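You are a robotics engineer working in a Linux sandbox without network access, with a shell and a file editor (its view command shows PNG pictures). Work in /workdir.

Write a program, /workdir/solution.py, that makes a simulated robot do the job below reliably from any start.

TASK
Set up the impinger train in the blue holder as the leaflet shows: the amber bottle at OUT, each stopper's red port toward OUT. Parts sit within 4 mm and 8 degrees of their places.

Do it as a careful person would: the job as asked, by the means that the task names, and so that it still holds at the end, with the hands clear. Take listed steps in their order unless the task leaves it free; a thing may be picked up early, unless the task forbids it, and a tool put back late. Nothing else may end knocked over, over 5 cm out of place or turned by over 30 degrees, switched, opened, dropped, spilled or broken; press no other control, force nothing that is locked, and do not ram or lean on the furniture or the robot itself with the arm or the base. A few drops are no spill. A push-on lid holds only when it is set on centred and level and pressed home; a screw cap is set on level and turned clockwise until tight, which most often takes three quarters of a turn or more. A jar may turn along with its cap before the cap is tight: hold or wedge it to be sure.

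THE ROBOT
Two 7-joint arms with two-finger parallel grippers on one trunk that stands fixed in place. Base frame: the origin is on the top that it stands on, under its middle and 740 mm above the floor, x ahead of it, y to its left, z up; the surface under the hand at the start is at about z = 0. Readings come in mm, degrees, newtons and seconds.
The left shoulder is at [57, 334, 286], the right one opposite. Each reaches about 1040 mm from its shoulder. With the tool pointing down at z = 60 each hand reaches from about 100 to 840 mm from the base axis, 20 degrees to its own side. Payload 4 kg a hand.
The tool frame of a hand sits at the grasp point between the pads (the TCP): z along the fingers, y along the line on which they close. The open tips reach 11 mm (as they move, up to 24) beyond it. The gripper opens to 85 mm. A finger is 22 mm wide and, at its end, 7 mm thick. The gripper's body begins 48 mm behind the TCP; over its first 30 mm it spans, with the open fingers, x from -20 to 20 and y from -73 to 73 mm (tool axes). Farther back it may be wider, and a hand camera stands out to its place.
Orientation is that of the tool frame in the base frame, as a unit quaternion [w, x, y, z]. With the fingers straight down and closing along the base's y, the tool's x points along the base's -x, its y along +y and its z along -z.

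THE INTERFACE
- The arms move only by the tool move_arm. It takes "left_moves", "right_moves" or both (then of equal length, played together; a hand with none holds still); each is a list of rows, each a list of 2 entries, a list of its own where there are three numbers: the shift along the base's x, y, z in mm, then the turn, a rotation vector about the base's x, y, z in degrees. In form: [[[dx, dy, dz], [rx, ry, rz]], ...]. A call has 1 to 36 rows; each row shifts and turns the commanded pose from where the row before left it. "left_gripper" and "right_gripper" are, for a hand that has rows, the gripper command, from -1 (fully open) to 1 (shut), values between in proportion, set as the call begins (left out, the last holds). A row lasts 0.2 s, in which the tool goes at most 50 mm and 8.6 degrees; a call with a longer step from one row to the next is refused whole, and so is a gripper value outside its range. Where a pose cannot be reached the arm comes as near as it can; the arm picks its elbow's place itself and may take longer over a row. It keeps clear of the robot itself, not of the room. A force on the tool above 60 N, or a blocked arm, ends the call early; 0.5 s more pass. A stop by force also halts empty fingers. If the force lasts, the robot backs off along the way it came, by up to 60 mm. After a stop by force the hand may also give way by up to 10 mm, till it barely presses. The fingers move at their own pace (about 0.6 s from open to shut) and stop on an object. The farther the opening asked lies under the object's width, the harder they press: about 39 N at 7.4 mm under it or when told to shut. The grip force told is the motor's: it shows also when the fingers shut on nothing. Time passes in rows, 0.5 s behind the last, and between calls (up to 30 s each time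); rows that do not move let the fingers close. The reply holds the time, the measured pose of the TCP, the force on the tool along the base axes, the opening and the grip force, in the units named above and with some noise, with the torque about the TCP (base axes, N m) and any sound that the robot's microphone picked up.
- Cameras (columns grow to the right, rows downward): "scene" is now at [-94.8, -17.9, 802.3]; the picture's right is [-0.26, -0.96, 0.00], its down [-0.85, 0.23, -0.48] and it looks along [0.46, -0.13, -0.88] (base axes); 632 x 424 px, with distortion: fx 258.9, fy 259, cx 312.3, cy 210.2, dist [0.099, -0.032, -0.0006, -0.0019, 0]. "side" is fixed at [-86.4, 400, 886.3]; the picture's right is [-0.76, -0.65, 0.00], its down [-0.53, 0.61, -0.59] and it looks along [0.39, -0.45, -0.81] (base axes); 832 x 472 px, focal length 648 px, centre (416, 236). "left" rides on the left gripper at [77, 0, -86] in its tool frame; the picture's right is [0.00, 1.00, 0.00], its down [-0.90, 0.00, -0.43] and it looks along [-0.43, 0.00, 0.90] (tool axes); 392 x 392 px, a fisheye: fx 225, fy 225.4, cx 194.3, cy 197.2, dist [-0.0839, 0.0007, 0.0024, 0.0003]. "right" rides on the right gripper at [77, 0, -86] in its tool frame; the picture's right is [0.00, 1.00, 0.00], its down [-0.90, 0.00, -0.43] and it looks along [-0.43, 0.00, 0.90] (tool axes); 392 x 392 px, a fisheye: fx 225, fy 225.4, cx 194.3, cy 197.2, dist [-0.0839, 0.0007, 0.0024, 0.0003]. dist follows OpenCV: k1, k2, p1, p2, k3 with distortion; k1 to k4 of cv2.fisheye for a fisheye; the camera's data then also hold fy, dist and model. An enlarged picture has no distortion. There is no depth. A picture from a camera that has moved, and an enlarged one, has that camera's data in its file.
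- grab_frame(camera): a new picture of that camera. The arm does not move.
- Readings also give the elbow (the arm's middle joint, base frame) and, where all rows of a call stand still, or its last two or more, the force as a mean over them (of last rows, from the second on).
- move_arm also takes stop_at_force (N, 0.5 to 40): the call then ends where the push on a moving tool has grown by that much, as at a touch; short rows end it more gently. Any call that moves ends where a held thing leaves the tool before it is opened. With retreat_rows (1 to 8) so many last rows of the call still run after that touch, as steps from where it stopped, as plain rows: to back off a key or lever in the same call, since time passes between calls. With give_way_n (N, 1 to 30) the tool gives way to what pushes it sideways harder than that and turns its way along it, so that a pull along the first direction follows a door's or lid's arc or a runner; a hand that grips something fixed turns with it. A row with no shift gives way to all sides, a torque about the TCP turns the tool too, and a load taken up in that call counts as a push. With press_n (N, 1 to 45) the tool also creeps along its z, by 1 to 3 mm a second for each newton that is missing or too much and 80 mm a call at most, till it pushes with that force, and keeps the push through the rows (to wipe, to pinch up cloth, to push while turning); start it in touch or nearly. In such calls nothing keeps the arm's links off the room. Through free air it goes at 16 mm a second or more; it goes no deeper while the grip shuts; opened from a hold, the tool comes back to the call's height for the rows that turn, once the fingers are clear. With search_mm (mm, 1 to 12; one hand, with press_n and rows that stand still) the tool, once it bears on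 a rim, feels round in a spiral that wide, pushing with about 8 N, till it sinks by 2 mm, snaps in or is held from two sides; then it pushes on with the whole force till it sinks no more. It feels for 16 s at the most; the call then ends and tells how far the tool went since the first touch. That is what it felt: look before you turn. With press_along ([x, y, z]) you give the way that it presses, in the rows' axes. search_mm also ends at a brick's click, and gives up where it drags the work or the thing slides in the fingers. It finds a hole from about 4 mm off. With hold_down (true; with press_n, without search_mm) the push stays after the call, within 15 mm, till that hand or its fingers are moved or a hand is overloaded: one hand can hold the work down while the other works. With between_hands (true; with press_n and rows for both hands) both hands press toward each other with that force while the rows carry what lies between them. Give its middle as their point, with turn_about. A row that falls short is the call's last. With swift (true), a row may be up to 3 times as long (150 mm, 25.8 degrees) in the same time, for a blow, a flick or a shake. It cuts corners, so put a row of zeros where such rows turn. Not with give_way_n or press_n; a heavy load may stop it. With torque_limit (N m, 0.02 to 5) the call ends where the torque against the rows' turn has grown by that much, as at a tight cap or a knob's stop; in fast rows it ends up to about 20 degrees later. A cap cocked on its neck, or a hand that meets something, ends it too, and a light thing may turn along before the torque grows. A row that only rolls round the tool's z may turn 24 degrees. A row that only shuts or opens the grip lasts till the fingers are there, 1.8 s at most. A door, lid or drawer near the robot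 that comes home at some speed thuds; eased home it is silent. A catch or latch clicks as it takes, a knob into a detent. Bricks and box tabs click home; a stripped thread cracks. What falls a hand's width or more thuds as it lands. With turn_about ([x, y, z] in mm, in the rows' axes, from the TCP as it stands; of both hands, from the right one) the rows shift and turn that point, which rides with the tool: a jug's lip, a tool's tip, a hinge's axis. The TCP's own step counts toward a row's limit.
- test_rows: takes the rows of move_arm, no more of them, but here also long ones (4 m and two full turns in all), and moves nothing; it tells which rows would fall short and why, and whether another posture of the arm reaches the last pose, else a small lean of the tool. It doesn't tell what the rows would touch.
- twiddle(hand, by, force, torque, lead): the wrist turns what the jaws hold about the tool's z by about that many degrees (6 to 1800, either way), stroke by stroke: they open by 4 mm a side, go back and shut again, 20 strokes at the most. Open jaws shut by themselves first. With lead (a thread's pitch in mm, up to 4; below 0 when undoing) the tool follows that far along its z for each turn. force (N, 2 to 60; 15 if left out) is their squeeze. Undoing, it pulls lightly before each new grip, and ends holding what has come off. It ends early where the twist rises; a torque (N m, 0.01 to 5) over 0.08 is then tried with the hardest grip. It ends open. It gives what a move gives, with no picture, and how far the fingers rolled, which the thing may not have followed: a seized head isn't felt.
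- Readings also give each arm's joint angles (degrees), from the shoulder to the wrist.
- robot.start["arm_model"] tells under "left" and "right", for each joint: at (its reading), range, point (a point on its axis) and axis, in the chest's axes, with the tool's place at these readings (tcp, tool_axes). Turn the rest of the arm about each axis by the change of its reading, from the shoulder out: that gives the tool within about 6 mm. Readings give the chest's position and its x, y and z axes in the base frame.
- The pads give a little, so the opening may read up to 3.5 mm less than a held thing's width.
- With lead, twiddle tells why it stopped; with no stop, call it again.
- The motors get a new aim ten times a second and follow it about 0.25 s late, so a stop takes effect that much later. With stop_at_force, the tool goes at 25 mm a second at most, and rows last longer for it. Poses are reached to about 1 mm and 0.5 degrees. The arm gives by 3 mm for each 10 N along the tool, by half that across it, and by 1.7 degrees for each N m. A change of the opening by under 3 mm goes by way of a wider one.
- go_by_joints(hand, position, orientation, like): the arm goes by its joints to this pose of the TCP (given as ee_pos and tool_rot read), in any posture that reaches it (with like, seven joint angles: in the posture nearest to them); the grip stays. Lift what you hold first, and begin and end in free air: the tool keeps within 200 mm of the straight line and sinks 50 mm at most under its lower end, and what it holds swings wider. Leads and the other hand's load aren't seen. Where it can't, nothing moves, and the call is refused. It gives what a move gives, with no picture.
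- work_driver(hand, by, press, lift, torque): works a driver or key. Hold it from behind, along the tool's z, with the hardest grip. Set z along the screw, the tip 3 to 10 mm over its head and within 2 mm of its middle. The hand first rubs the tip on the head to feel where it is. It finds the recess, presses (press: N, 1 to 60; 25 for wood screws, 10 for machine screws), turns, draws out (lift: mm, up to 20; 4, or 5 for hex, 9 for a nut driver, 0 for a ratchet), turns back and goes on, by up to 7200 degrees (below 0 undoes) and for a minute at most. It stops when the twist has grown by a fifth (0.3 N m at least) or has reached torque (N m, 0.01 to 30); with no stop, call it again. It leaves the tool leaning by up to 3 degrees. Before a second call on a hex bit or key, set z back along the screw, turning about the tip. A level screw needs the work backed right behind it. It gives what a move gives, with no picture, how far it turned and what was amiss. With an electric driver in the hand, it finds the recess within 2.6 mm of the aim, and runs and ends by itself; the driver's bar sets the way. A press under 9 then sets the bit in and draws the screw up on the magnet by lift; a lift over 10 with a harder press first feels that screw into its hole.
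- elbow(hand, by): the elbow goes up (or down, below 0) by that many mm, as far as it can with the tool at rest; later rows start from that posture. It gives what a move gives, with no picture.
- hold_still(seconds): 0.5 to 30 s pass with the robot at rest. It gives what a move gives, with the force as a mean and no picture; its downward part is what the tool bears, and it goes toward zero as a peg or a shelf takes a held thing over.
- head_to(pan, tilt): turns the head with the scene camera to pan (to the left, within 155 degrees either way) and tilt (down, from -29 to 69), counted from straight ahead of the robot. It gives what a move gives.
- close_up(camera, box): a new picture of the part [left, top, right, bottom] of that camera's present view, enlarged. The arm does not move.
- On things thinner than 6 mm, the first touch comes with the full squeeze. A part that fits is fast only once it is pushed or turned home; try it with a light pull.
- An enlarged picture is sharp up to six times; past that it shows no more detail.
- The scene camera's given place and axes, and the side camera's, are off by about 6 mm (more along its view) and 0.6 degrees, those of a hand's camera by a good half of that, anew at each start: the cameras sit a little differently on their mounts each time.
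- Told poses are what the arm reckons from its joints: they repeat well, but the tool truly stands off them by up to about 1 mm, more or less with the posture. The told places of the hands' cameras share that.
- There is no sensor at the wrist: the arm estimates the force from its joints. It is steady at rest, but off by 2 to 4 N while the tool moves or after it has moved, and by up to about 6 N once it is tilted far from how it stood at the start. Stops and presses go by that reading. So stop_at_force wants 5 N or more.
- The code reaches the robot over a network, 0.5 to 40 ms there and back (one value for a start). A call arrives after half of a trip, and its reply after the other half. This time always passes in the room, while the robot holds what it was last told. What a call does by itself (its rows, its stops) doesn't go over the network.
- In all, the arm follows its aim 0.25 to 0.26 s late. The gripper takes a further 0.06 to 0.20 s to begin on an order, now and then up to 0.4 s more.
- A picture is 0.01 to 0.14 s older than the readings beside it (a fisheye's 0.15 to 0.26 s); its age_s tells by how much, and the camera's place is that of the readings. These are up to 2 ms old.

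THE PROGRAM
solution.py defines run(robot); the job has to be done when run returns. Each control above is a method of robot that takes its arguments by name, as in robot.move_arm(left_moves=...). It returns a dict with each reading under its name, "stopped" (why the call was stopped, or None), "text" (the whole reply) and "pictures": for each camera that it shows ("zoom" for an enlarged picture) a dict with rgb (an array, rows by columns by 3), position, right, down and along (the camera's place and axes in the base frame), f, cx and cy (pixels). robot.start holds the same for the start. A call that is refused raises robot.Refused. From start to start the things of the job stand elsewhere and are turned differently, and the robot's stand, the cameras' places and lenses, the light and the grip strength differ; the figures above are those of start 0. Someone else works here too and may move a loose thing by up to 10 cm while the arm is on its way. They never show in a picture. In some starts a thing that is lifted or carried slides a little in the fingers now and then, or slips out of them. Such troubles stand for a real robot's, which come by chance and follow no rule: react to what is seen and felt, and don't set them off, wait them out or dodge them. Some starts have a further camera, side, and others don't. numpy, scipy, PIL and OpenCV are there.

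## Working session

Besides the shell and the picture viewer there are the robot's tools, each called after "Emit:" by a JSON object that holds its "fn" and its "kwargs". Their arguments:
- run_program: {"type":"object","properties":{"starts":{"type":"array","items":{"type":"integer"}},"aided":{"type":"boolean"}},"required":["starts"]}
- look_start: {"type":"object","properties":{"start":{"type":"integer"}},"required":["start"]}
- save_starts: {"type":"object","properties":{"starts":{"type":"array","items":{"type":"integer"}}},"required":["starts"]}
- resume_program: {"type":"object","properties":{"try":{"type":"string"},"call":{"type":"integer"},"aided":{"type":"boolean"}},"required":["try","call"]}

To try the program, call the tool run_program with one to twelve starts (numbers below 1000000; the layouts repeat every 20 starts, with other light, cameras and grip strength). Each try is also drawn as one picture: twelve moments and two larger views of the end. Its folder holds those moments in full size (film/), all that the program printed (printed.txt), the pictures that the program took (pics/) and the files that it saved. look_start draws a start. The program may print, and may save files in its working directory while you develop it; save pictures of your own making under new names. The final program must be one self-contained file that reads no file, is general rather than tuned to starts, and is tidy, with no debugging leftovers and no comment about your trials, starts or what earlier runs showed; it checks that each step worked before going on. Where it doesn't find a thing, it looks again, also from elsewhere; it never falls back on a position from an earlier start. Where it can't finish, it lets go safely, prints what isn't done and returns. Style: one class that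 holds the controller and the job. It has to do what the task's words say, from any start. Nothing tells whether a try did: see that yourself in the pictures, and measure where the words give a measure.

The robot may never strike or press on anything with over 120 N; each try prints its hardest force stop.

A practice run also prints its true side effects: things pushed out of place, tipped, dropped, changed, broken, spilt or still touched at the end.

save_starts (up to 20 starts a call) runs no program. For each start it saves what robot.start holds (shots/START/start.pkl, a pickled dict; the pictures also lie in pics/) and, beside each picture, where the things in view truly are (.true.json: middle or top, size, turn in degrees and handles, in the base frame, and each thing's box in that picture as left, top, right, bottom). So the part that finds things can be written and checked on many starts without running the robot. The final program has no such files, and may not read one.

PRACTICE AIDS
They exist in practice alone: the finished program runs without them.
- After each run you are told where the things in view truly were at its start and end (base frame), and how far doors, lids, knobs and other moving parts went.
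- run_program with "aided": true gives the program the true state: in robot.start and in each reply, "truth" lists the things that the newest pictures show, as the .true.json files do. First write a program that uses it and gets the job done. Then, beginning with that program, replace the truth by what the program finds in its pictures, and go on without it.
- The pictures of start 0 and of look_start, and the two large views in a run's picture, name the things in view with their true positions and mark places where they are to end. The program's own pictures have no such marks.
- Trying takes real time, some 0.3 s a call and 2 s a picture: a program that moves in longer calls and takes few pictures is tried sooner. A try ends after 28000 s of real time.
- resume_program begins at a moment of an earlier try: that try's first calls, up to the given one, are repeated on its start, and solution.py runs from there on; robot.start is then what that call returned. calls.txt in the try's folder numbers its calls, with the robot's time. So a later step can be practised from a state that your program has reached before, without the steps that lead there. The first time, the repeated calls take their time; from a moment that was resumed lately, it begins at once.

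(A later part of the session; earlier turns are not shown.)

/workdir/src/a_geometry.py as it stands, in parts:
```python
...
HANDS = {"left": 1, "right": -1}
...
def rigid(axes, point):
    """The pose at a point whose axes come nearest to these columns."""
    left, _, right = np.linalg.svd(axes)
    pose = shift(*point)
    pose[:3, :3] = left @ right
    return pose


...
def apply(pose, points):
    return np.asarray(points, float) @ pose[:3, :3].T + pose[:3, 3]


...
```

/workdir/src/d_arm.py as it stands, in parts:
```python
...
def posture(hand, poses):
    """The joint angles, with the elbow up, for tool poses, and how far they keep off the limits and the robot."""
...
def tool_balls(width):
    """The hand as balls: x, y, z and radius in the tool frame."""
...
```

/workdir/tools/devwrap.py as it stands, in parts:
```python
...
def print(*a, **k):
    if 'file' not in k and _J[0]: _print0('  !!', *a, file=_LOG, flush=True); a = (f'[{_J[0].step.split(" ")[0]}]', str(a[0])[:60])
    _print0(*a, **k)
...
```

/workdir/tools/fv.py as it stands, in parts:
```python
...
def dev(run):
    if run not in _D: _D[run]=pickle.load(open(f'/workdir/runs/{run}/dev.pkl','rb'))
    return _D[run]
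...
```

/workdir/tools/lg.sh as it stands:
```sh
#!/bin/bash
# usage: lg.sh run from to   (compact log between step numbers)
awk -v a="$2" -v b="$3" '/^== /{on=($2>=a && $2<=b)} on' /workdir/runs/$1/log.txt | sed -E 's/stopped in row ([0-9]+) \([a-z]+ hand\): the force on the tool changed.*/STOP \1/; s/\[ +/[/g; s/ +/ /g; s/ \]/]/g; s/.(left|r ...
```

```bash
cd /workdir && cat > tools/jn.py <<'E'
exec(open('tools/fv.py').read().split("if __name__")[0])
run,a,b=sys.argv[1],int(sys.argv[2]),int(sys.argv[3])
for n,c,k,r in dev(run)['calls']:
    if a<=n<=b and c in('move_arm','go_by_joints'):
        h=k.get('hand') or ('left' if 'left_moves' in k else 'right'); side=HANDS[h]
        T=rigid(Rotation.from_quat(np.roll(r[h+'_tool_rot'],-1)).as_matrix(),r[h+'_ee_pos']); P,s=posture(h,T)
        print(n,h[0],c[:4],len(k.get(h+'_moves',[])),T[:3,3].round(),'z',T[:3,2].round(2),'q',np.array(r[h+'_joint angles']).round(),'model',(P*[-side,1,1,1,side,1,-side]).round(),'slack',round(float(s)),'elbow',np.array(r[h+'_elbow']).round(),(r['stopped'] or '')[:150])
E
python3 tools/jn.py 009_start1 300 322; grep -c "go_b" runs/009_*/log.txt
for s in 3 8 13 16 18; do echo "-- $s"; grep -B1 "arm was stopped" runs/009_start$s/log.txt | grep -v "^--" | cut -c1-330; done
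```

```text
301 r move 4 [ 410. -248.   48.] z [-0. -0. -1.] q [ 44.  38.  44. 123. -47.  37. -70.] model [  13.   33.    0.  122.    0.   25. -116.] slack 17 elbow [ 255. -150.  612.] 
302 r move 6 [ 410. -248.   87.] z [-0. -0. -1.] q [ 49.  34.  50. 122. -39.  42. -76.] model [  13.   27.    0.  120.    0.   33. -116.] slack 23 elbow [ 223. -155.  632.] 
303 r move 11 [ 316. -266.  236.] z [ 0. -0. -1.] q [  84.   -6.   66.  123.    6.   60. -111.] model [  14.   -1.    0.  122.    0.   59. -104.] slack 21 elbow [  65. -368.  705.] 
305 r move 24 [ 314. -310.  187.] z [ 0.02 -0.02 -1.  ] q [ 82.   2.  80. 132.  -2.  47. -89.] model [  6.   2.   0. 130.   1.  47. -95.] slack 13 elbow [  74. -310.  706.] 
307 r move 23 [ 316. -310.  170.] z [ 0.02 -0.   -1.  ] q [ 72.   9.  76. 133. -12.  44. -76.] model [  5.   5.   0. 132.   0.  43. -94.] slack 11 elbow [  91. -268.  701.] stopped in row 17 (right hand): the force on the tool changed by as much as was asked; the commanded pose now lies on the row's line, as far along as 
308 r move 3 [ 315. -310.  169.] z [ 0.02 -0.   -1.  ] q [ 72.   8.  76. 133. -11.  44. -76.] model [  5.   4.   0. 132.   0.  42. -93.] slack 11 elbow [  90. -270.  701.] 
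309 r move 7 [ 314. -310.  209.] z [ 0.02 -0.   -1.  ] q [  81.   -7.   73.  129.    9.   53. -102.] model [  5.  -0.   0. 127.   0.  52. -93.] slack 16 elbow [  63. -376.  704.] 
311 r move 24 [ 198. -717.  250.] z [ 0.  0. -1.] q [ 64. -65.  68.  98.  61. 106.  88.] model [-70.  17.   0.  97.  -0.  66. 150.] slack 10 elbow [-100. -673.  470.] 
313 r move 31 [ 205. -696.   88.] z [-0.  0. -1.] q [ 71. -43. 123. 116.  48.  49. -77.] model [-68.  30.   0. 114.   0.  36. -33.] slack 28 elbow [ -17. -601.  599.] 
315 r move 13 [ 204. -697.   48.] z [-0.  0. -1.] q [ 74. -47. 128. 117.  54.  44. -81.] model [-69.  35.   0. 116.   0.  29. -32.] slack 21 elbow [  -7. -626.  578.] 
317 r move 4 [ 204. -697.   48.] z [-0.  0. -1.] q [ 74. -47. 128. 117.  54.  44. -81.] model [-69.  35.   0. 116.   0.  29. -32.] slack 21 elbow [  -7. -626.  578.] 
318 r move 6 [ 204. -696.   88.] z [-0.  0. -1.] q [ 71. -43. 123. 116.  49.  50. -76.] model [-68.  30.   0. 114.   0.  36. -32.] slack 28 elbow [ -18. -602.  598.] 
319 r move 12 [ 204. -697.  340.] z [-0.  0. -1.] q [ 56. -26. 101.  89.  25.  86. -57.] model [-69.  12.   0.  87.   0.  81. -32.] slack 29 elbow [ -27. -485.  668.] 
321 r move 1 [ 204. -697.  340.] z [-0.  0. -1.] q [ 56. -26. 101.  89.  25.  86. -57.] model [-69.  12.   0.  88.   0.  81. -32.] slack 29 elbow [ -27. -485.  668.] 
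runs/009_start1/log.txt:22
runs/009_start10/log.txt:2
runs/009_start13/log.txt:4
runs/009_start14/log.txt:4
runs/009_start15/log.txt:5
runs/009_start16/log.txt:3
runs/009_start18/log.txt:9
runs/009_start19/log.txt:4
runs/009_start3/log.txt:3
runs/009_start4/log.txt:3
runs/009_start5/log.txt:3
runs/009_start8/log.txt:3
-- 3
415 t886 r move 10 [213.4 211.    0. ] {'right_gripper': -1.0} -> [ 653.5 -313.1  330.5] F [-0.2 -0.1  1.3] w 85.3 0.0 stopped in row 10 (right hand): the arm was blocked (hand on something outside); the commanded pose is now the measured one stops so far: 1 | stopped in row 10 (right hand): the arm was blocked (hand on somethin
  !! the arm was stopped: stopped in row 10 (right hand): the arm was blocked (hand on something outside); the commanded pose is now the measured one
554 t1105 l move 8 [159.7 105.7   0.3] {'left_gripper': -1.0} -> [649.3 343.1 321.2] F [-0.2  0.1  1.6] w 85.3 0.1 stopped in row 8 (left hand): the arm was blocked (hand on something outside); the commanded pose is now the measured one stops so far: 2 | stopped in row 8 (left hand): the arm was blocked (hand on something outsid
  !! the arm was stopped: stopped in row 8 (left hand): the arm was blocked (hand on something outside); the commanded pose is now the measured one
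-- 8
368 t826 r move 7 [175.5   8.4   0.1] {'right_gripper': -1.0} -> [ 601.6 -490.4  318.3] F [ 1.   1.1 -0.7] w 84.8 0.1 stopped in row 7 (right hand): the arm was blocked (hand on something outside); the commanded pose is now the measured one stops so far: 1 | stopped in row 7 (right hand): the arm was blocked (hand on something o
  !! the arm was stopped: stopped in row 7 (right hand): the arm was blocked (hand on something outside); the commanded pose is now the measured one
389 t860 r move 8 [214.4  -1.9  -0.1] {'right_gripper': -1.0} -> [ 595.3 -450.3  324.7] F [-0.5 -0.5  1.3] w 84.8 0.1 stopped in row 8 (right hand): the arm was blocked (hand on something outside); the commanded pose is now the measured one stops so far: 2 | stopped in row 8 (right hand): the arm was blocked (hand on something o
  !! the arm was stopped: stopped in row 8 (right hand): the arm was blocked (hand on something outside); the commanded pose is now the measured one
410 t888 r move 7 [175.6   8.6   0.1] {'right_gripper': -1.0} -> [ 602.  -492.5  319.5] F [ 1.1 -0.6  1.7] w 84.8 0.1 stopped in row 7 (right hand): the arm was blocked (hand on something outside); the commanded pose is now the measured one stops so far: 3 | stopped in row 7 (right hand): the arm was blocked (hand on something o
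  !! the arm was stopped: stopped in row 7 (right hand): the arm was blocked (hand on something outside); the commanded pose is now the measured one
431 t921 r move 8 [214.4  -2.    0. ] {'right_gripper': -1.0} -> [ 596.3 -449.7  325.2] F [-0.5  0.8  4.4] w 84.8 0.1 stopped in row 8 (right hand): the arm was blocked (hand on something outside); the commanded pose is now the measured one stops so far: 4 | stopped in row 8 (right hand): the arm was blocked (hand on something o
  !! the arm was stopped: stopped in row 8 (right hand): the arm was blocked (hand on something outside); the commanded pose is now the measured one
-- 13
335 t759 l move 8 [214.6   1.7   0.2] {'left_gripper': -1.0} -> [650.  437.3 317. ] F [-1.3 -0.9  2.5] w 85.1 0.1 stopped in row 8 (left hand): the arm was blocked (hand on something outside); the commanded pose is now the measured one stops so far: 1 | stopped in row 8 (left hand): the arm was blocked (hand on something outside
  !! the arm was stopped: stopped in row 8 (left hand): the arm was blocked (hand on something outside); the commanded pose is now the measured one
-- 16
378 t864 r move 8 [ 69.3 177.8   0.1] {'right_gripper': -1.0} -> [ 663.1 -484.   319.3] F [-0.3  1.3 -1.8] w 85.0 0.0 stopped in row 7 (right hand): the force on the tool passed its limit at 60 N (the readings are from after the stop); the commanded pose is now the measured one stops so far: 1, the hardest at 60 N | stopped in r
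  !! the arm was stopped: stopped in row 7 (right hand): the force on the tool passed its limit at 60 N (the readings are from after the stop); the commanded pose is now the measured one
-- 18
188 t428 r move 8 [ 75.1 182.9   2.2] {'right_gripper': -1.0} -> [ 610.7 -571.   311.1] F [-1.1 -2.2  1.2] w 85.2 0.0 stopped in row 4 (right hand): the force on the tool passed its limit at 62 N (the readings are from after the stop); the commanded pose is now the measured one stops so far: 1, the hardest at 62 N | stopped in r
  !! the arm was stopped: stopped in row 4 (right hand): the force on the tool passed its limit at 62 N (the readings are from after the stop); the commanded pose is now the measured one
383 t842 r move 8 [ 75.4 183.5   3.2] {'right_gripper': -1.0} -> [ 612.7 -531.6  321.6] F [-1.6  0.3  0.2] w 85.2 0.2 stopped in row 5 (right hand): the force on the tool passed its limit at 60 N (the readings are from after the stop); the commanded pose is now the measured one stops so far: 2, the hardest at 62 N | stopped in r
  !! the arm was stopped: stopped in row 5 (right hand): the force on the tool passed its limit at 60 N (the readings are from after the stop); the commanded pose is now the measured one
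```

```bash
cd /workdir && cat > tools/t20.py <<'E'
exec(open('tools/fv.py').read().split("if __name__")[0])
for s in (3,8,13,16,18):
  run=f'009_start{s}'; H=[f for f in dev(run)['fits'] if f['name']=='note'][0]
  for n,c,k,r in dev(run)['calls']:
    if c=='move_arm' and r['stopped'] and ('blocked' in r['stopped'] or 'limit' in r['stopped']):
        h='left' if 'left_moves' in k else 'right'
        T=rigid(Rotation.from_quat(np.roll(r[h+'_tool_rot'],-1)).as_matrix(),r[h+'_ee_pos']); b=tool_balls(85); P=apply(T,b[:,:3]); i=(P[:,0]+b[:,3]).argmax()
        print(run,n,h,T[:3,3],'front',(P[i,0]+b[i,3]).round(),'at',P[i].round(),b[i],'holder',H['holder'][:2,3].round(),'leaflet',H['fixtures'][1][1][:2,3].round())
E
python3 tools/t20.py; for s in 8 13 18; do grep "^MAP" runs/009_start$s/log.txt | head -1 | cut -c1-500; done; grep -h "hose" runs/009_start8/log.txt | cut -c1-200 | head -8; tools/lg.sh 009_start18 55 55 | cut -c1-200 | head -8; tools/lg.sh 009_start18 15 15 | grep -v "^[0-9]* t.*g-1.0" | cut -c1-220 | head -40
```

```text
009_start3 415 right [ 653.5 -313.1  330.5] front 761.0 at [ 734. -322.  429.] [ 82.   0. -98.  27.] holder [ 313. -410.] leaflet [ 535. -490.]
009_start3 554 left [649.3 343.1 321.2] front 761.0 at [734. 337. 417.] [ 82.   0. -98.  27.] holder [ 313. -410.] leaflet [ 535. -490.]
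009_start8 368 right [ 601.6 -490.4  318.3] front 708.0 at [ 681. -524.  413.] [ 82.   0. -98.  27.] holder [263.  40.] leaflet [459. -15.]
009_start8 389 right [ 595.3 -450.3  324.7] front 708.0 at [ 681. -472.  417.] [ 82.   0. -98.  27.] holder [263.  40.] leaflet [459. -15.]
009_start8 410 right [ 602.  -492.5  319.5] front 708.0 at [ 681. -525.  415.] [ 82.   0. -98.  27.] holder [263.  40.] leaflet [459. -15.]
009_start8 431 right [ 596.3 -449.7  325.2] front 707.0 at [ 680. -471.  419.] [ 82.   0. -98.  27.] holder [263.  40.] leaflet [459. -15.]
009_start13 335 left [650.  437.3 317. ] front 760.0 at [733. 452. 413.] [ 82.   0. -98.  27.] holder [ 315. -111.] leaflet [535. -86.]
009_start16 378 right [ 663.1 -484.   319.3] front 760.0 at [ 733. -519.  421.] [ 82.   0. -98.  27.] holder [ 315. -110.] leaflet [ 510. -201.]
009_start18 188 right [ 610.7 -571.   311.1] front 706.0 at [ 679. -604.  414.] [ 82.   0. -98.  27.] holder [264. -58.] leaflet [471. -49.]
009_start18 383 right [ 612.7 -531.6  321.6] front 708.0 at [ 681. -578.  419.] [ 82.   0. -98.  27.] holder [264. -58.] leaflet [471. -49.]
MAP stopp(220,-398):76 clear(185,-406):31 clear(252,-404):32 stopp(300,-315):70 hose(461,-261):53 clear(316,-287):36 inlet(182,-271):76 glass(190,-341):62 hose_L(167,-355):39 glass(117,-43):67 clear(190,47):79 glass(388,-40):73 clear(507,321):32 stopp(479,342):88 stopp(311,226):76 clear(215,224):76 dip(277,409):75 clear(164,323):75 amber(231,322):83 dip(237,410):80 clear(195,558):55 clear(201,302):32 dip(357,411):87 dip(317,411):76 clear(385,627):45 clear(240,552):42 clear(376,554):31
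MAP glass(370,-101):60 stopp(299,-504):66 hose(469,-181):50 stopp(171,-219):75 clear(161,-190):32 glass(385,42):73 inlet(271,-135):56 clear(313,-80):33 clear(413,-25):70 glass(389,-200):66 hose_L(397,55):38 hose_L(363,-196):32 clear(538,194):36 stopp(467,85):75 amber(249,166):73 clear(381,147):64 dip(363,262):63 dip(323,262):61 dip(283,262):60 inlet_L(229,267):36 clear(187,94):73 clear(225,415):44 dip(403,263):67 clear(276,399):44 stopp(526,218):69 clear(465,472):36 inlet_L(347,258):30
MAP stopp(272,-405):77 glass(300,-524):66 hose_L(336,-151):38 glass(365,-152):70 clear(247,-392):31 clear(95,-41):65 inlet(306,-38):44 stopp(401,37):84 clear(335,92):76 hose(354,-47):62 glass(413,-80):69 amber(338,195):86 clear(397,54):34 dip(236,310):69 clear(101,130):52 inlet_L(289,306):47 clear(196,439):45 dip(356,310):82 stopp(419,274):79 dip(316,310):71 dip(276,310):66 clear(238,451):34 clear(389,446):30
   note #30 stopp(301,-314):67 inlet(183,-270):63 hose(462,-260):43 clear(252,-404):32
   note #34 glass(385,-40):72 hose(462,-261):47
   note #36 stopp(300,-315):70 inlet(181,-271):67 hose(461,-261):53 clear(316,-287):36
   note #38 inlet(182,-271):76 glass(190,-341):62 glass(114,-42):61 hose_L(167,-355):39
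MAP stopp(220,-398):76 clear(185,-406):31 clear(252,-404):32 stopp(300,-315):70 hose(461,-261):53 clear(316,-287):36 inlet(182,-271):76 glass(190,-341):62 hose_L(167,-355):39 glass(117,-43):67 clear(1
== 16 fill hose barb try 1 real 1477 cpu 113
   note #367 hose(462,-260):40
== 16 fill hose barb try 2 real 1500 cpu 114
== 55 move_aside inlet filter try 0 real 313 cpu 43
 room? inlet filter [305.8 -37.8 0] later True left cost 148
 room? inlet filter [305.8 -37.8 0] later False left cost 125
== 55 move_aside inlet filter try 0 real 320 cpu 44
 room? inlet filter [305.8 -37.8 0] later True left cost 148
 room? inlet filter [305.8 -37.8 0] later False left cost 125
== 55 move_aside inlet filter try 0 real 322 cpu 45
 room? inlet filter [305.8 -37.8 0] later True left cost 148
== 15 fill inlet filter try 1 real 1419 cpu 111
338 t761 r 15 [31.4 75.5 38.3] {g-0.41} -> [295.6 -42.8 247.6] F [-1.2 -0.1 0.7] w 59.7 0.1 stops so far: 1, the hardest at 62 N
 note #339 hose(354,-47):60
340 t766 r 19 [4.1 -577.1 172.2] -> [300 -620.3 420.7] F [0.2 0.7 0.3] w 59.7 0.0 stops so far: 1, the hardest at 62 N
341 t770 l 19 [-3.3 -302 -178.4] {g-0.41} -> [296.2 317.8 241.2] F [0.7 0 0.3] w 60.0 0.1 stops so far: 1, the hardest at 62 N
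 note #342 inlet_L(296,367):31
 take inlet filter [295.6 367.1 11.4] None cost inf None
 !! the fingers cannot get at the inlet filter
343 t772 l 3 [0 0 0] {g-0.6} -> [296.3 317.9 241.2] F [0.7 -0.1 0.5] w 68.1 0.0 stops so far: 1, the hardest at 62 N
344 t773 l 5 [0 0 28.6] -> [296.2 318.3 269.5] F [0.5 -0.5 -0.5] w 68.1 0.1 stops so far: 1, the hardest at 62 N
== 15 fill inlet filter try 2 real 1439 cpu 112
345 t777 l 14 [-20.2 21.2 -28.3] {g-0.41} -> [276.3 339.6 241.1] F [1.3 -0.3 0.8] w 60.0 0.0 stops so far: 1, the hardest at 62 N
 note #346 
347 t781 l 11 [23.8 280.7 178.6] -> [300.1 620.4 419.7] F [0.6 -1.8 0.4] w 60.0 0.0 stops so far: 1, the hardest at 62 N
348 t783 r 11 [291.5 -4 -179] {g-0.41} -> [591.5 -624.2 240.7] F [-1.3 1.4 0.3] w 59.7 0.1 stops so far: 1, the hardest at 62 N
 note #349 
 note #351 
352 t789 r 4 [0 0 28.1] -> [34.8 -535.4 339.7] F [-1.4 -0.5 -0.9] w 85.2 0.1 stops so far: 1, the hardest at 62 N
353 t796 r go_b 0 -> [328.8 -652.5 399.7] F [-1.7 -0.9 -0.9] w 85.2 0.1 stops so far: 1, the hardest at 62 N
 note #355 
 note #357 
359 t804 r 4 [0 0 32.6] -> [606 -535.9 329.9] F [-36.4 3.9 -21.7] w 85.2 0.0 stops so far: 1, the hardest at 62 N
360 t806 r go_b 0 -> [454.5 -474.2 400.5] F [0.7 0.2 0] w 85.2 0.0 stops so far: 1, the hardest at 62 N
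 !! the arm fell short
363 t810 r 1 [0 0 0] -> [611.6 -531.7 313.7] F [-36.2 11.9 -11.3] w 85.2 0.0 stops so far: 1, the hardest at 62 N
== 15 fill inlet filter try 3 real 1476 cpu 114
365 t815 r 4 [0 0 30.6] -> [121.7 -702.3 341.1] F [-0.3 0.6 -1.6] w 85.2 0.1 stops so far: 1, the hardest at 62 N
366 t817 r go_b 0 -> [118.4 -746.4 400] F [-0.5 1.5 -0.2] w 85.2 0.1 stops so far: 1, the hardest at 62 N
 note #368 
 note #370 
 note #372 inlet_L(363,-655):46
MAP hose(354,-47):60 inlet_L(363,-655):46
FIX [([265.4, -60.0, 0.0], -89.9), ([471.1, -48.8, -0.0], -92.5), ([295.2, -283.5, -0.0], -89.2), ([296.1, 309.9, 0.0], 0.2)]
373 t828 r 17 [-181.5 7.7 -70.6] {g-0.41} -> [348.1 -699.7 241.9] F [0.5 0.7 0.1] w 60.3 0.1 stops so far: 1, the hardest at 62 N
 note #374 
 note #376 
 note #378 inlet_L(199,-653):32
 note #380 
 note #382 
 !! the arm was stopped: stopped in row 5 (right hand): the force on the tool passed its limit at 60 N (the readings are from after the stop); the commanded pose is now the measured one
```

```bash
cd /workdir && tools/lg.sh 009_start8 16 16 | cut -c1-150 | head -24; grep -n "hose" runs/009_start8/log.txt | cut -c1-150; tools/lg.sh 009_start13 15 15 | grep -v "^[0-9]* t.*g-1.0" | cut -c1-170 | head -24; python3 tools/fv.py 009_start8 36 367 009_start18 339 $(grep -o "note #[0-9]*.*inlet(30" runs/009_start18/log.txt | head -1 | sed -E 's/note #([0-9]+).*/\1/')
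```

```text
== 16 fill hose barb try 1 real 1477 cpu 113
359 t811 l 17 [32.7 490 215.3] -> [299.4 620.1 419.9] F [0.8 -1.4 -0.1] w 30.8 0.2 
360 t815 r 21 [164 378.4 -174.3] {g-0.41} -> [463.9 -241.7 244.9] F [-0.1 -0.5 -0.1] w 59.9 0.1 
 note #361 
362 t819 r 17 [-404.3 -248.2 66.6] {g-1.0} -> [59.7 -489.6 311.3] F [0.7 -0.8 1.1] w 84.8 0.0 
 note #363 
364 t822 r 9 [199.7 -7.2 0.2] {g-1.0} -> [259.9 -497.2 311.6] F [1.3 -0.4 0.6] w 84.8 0.1 
 note #365 
366 t824 r 8 [211.8 -5 0.1] {g-1.0} -> [471.9 -502.1 311.7] F [0.4 1.2 0.4] w 84.8 0.1 
 note #367 hose(462,-260):40
368 t826 r 7 [175.5 8.4 0.1] {g-1.0} -> [601.6 -490.4 318.3] F [1 1.1 -0.7] w 84.8 0.1 stopped in row 7 (right hand): the arm was blocked (hand on som
 !! the arm was stopped: stopped in row 7 (right hand): the arm was blocked (hand on something outside); the commanded pose is now the measured one
369 t827 r 3 [0 0 0] {g-1.0} -> [600.5 -490.8 318.6] F [0.2 1 0.8] w 84.8 0.1 stops so far: 1
370 t828 r 1 [0 0 0] -> [600.4 -490.6 318.7] F [0 1.4 0.2] w 84.8 0.1 stops so far: 1
== 16 fill hose barb try 2 real 1500 cpu 114
371 t831 r 13 [-135.5 251 -73] {g-0.41} -> [464.9 -239.1 246] F [0.5 1.2 1.8] w 59.9 0.0 stops so far: 1
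 note #372 
373 t836 r 17 [-379.8 -305.2 66.3] {g-1.0} -> [84.5 -545 312.4] F [1.6 -0.5 1.5] w 84.8 0.0 stops so far: 1
 note #374 
375 t838 r 8 [203.2 -5.9 -0.1] {g-1.0} -> [288.2 -551 311.7] F [-0.6 0.3 0.9] w 84.8 0.0 stops so far: 1
 note #376 
377 t840 r 8 [211.6 -4.7 0.1] {g-1.0} -> [499.3 -555.3 312] F [0.9 1.4 2.5] w 84.8 0.0 stops so far: 1
 note #378 
379 t842 r 8 [-2.1 211.4 0] {g-1.0} -> [497.3 -343.9 312.7] F [0 1.7 1.6] w 84.8 0.1 stops so far: 1
13:   note #30 stopp(301,-314):67 inlet(183,-270):63 hose(462,-260):43 clear(252,-404):32
17:   note #34 glass(385,-40):72 hose(462,-261):47
19:   note #36 stopp(300,-315):70 inlet(181,-271):67 hose(461,-261):53 clear(316,-287):36
21:   note #38 inlet(182,-271):76 glass(190,-341):62 glass(114,-42):61 hose_L(167,-355):39
41:MAP stopp(220,-398):76 clear(185,-406):31 clear(252,-404):32 stopp(300,-315):70 hose(461,-261):53 clear(316,-287):36 inlet(182,-271):76 glass(190,-
443:== 16 fill hose barb try 1 real 1477 cpu 113
452:   note #367 hose(462,-260):40
457:== 16 fill hose barb try 2 real 1500 cpu 114
467:   note #380 hose(460,-260):48
468:MAP hose(460,-260):48
482:== 16 fill hose barb try 3 real 1539 cpu 116
492:   note #401 hose(460,-261):45
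493:MAP hose(460,-261):45
502:   note #409 hose(462,-261):44
507:== 16 fill hose barb try 4 real 1570 cpu 117
517:   note #422 hose(460,-259):49
518:MAP hose(460,-259):49
532:== 16 fill hose barb try 5 real 1604 cpu 118
540:   note #441 hose(464,-262):40
542:   note #443 hose(461,-260):45
548:   note #449 hose(462,-262):52
549:MAP hose(462,-262):52
555:  !! no hose barb is in sight
558:== 16 fill hose barb try 6 real 1642 cpu 119
559:  !! no hose barb is in sight
562:== 16 fill hose barb try 7 real 1644 cpu 119
563:  !! no hose barb is in sight
566:== 16 fill hose barb try 8 real 1646 cpu 119
567:  !! no hose barb is in sight
570:== 16 fill hose barb try 9 real 1648 cpu 119
571:  !! no hose barb is in sight
574:== 16 fill hose barb try 10 real 1650 cpu 119
575:  !! no hose barb is in sight
578:== 16 fill hose barb try 11 real 1651 cpu 119
579:  !! no hose barb is in sight
582:== 16 fill hose barb try 12 real 1653 cpu 119
583:  !! no hose barb is in sight
587:  !! not done: hose barb
== 15 fill inlet filter try 1 real 1403 cpu 124
318 t727 r 20 [-29.2 -448.5 211.6] -> [299.2 -619.8 419.3] F [2.2 -0.7 -0.3] w 20.0 0.0 
319 t732 l 25 [-8.6 -755 -171.8] {g-0.41} -> [291.1 -134.9 247.6] F [-2.3 -1.2 2] w 59.6 0.1 
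 note #320 
 note #322 
 note #324 
 note #326 
 note #328 
 note #330 
 note #332 
 note #334 
 !! the arm was stopped: stopped in row 8 (left hand): the arm was blocked (hand on something outside); the commanded pose is now the measured one
337 t761 l 1 [0 0 0] -> [648 439.1 315.7] F [-1.1 -0.7 0.2] w 85.1 0.0 stops so far: 1
== 15 fill inlet filter try 2 real 1459 cpu 128
 note #339 
 note #341 
 note #343 
 note #345 
 note #347 
 note #349 
 note #351 
 note #353 
 note #355 
356 t791 l 19 [215.7 435.6 107.9] -> [300.6 620.1 420.2] F [-1.3 -1.3 0.3] w 85.1 0.0 stops so far: 1
```

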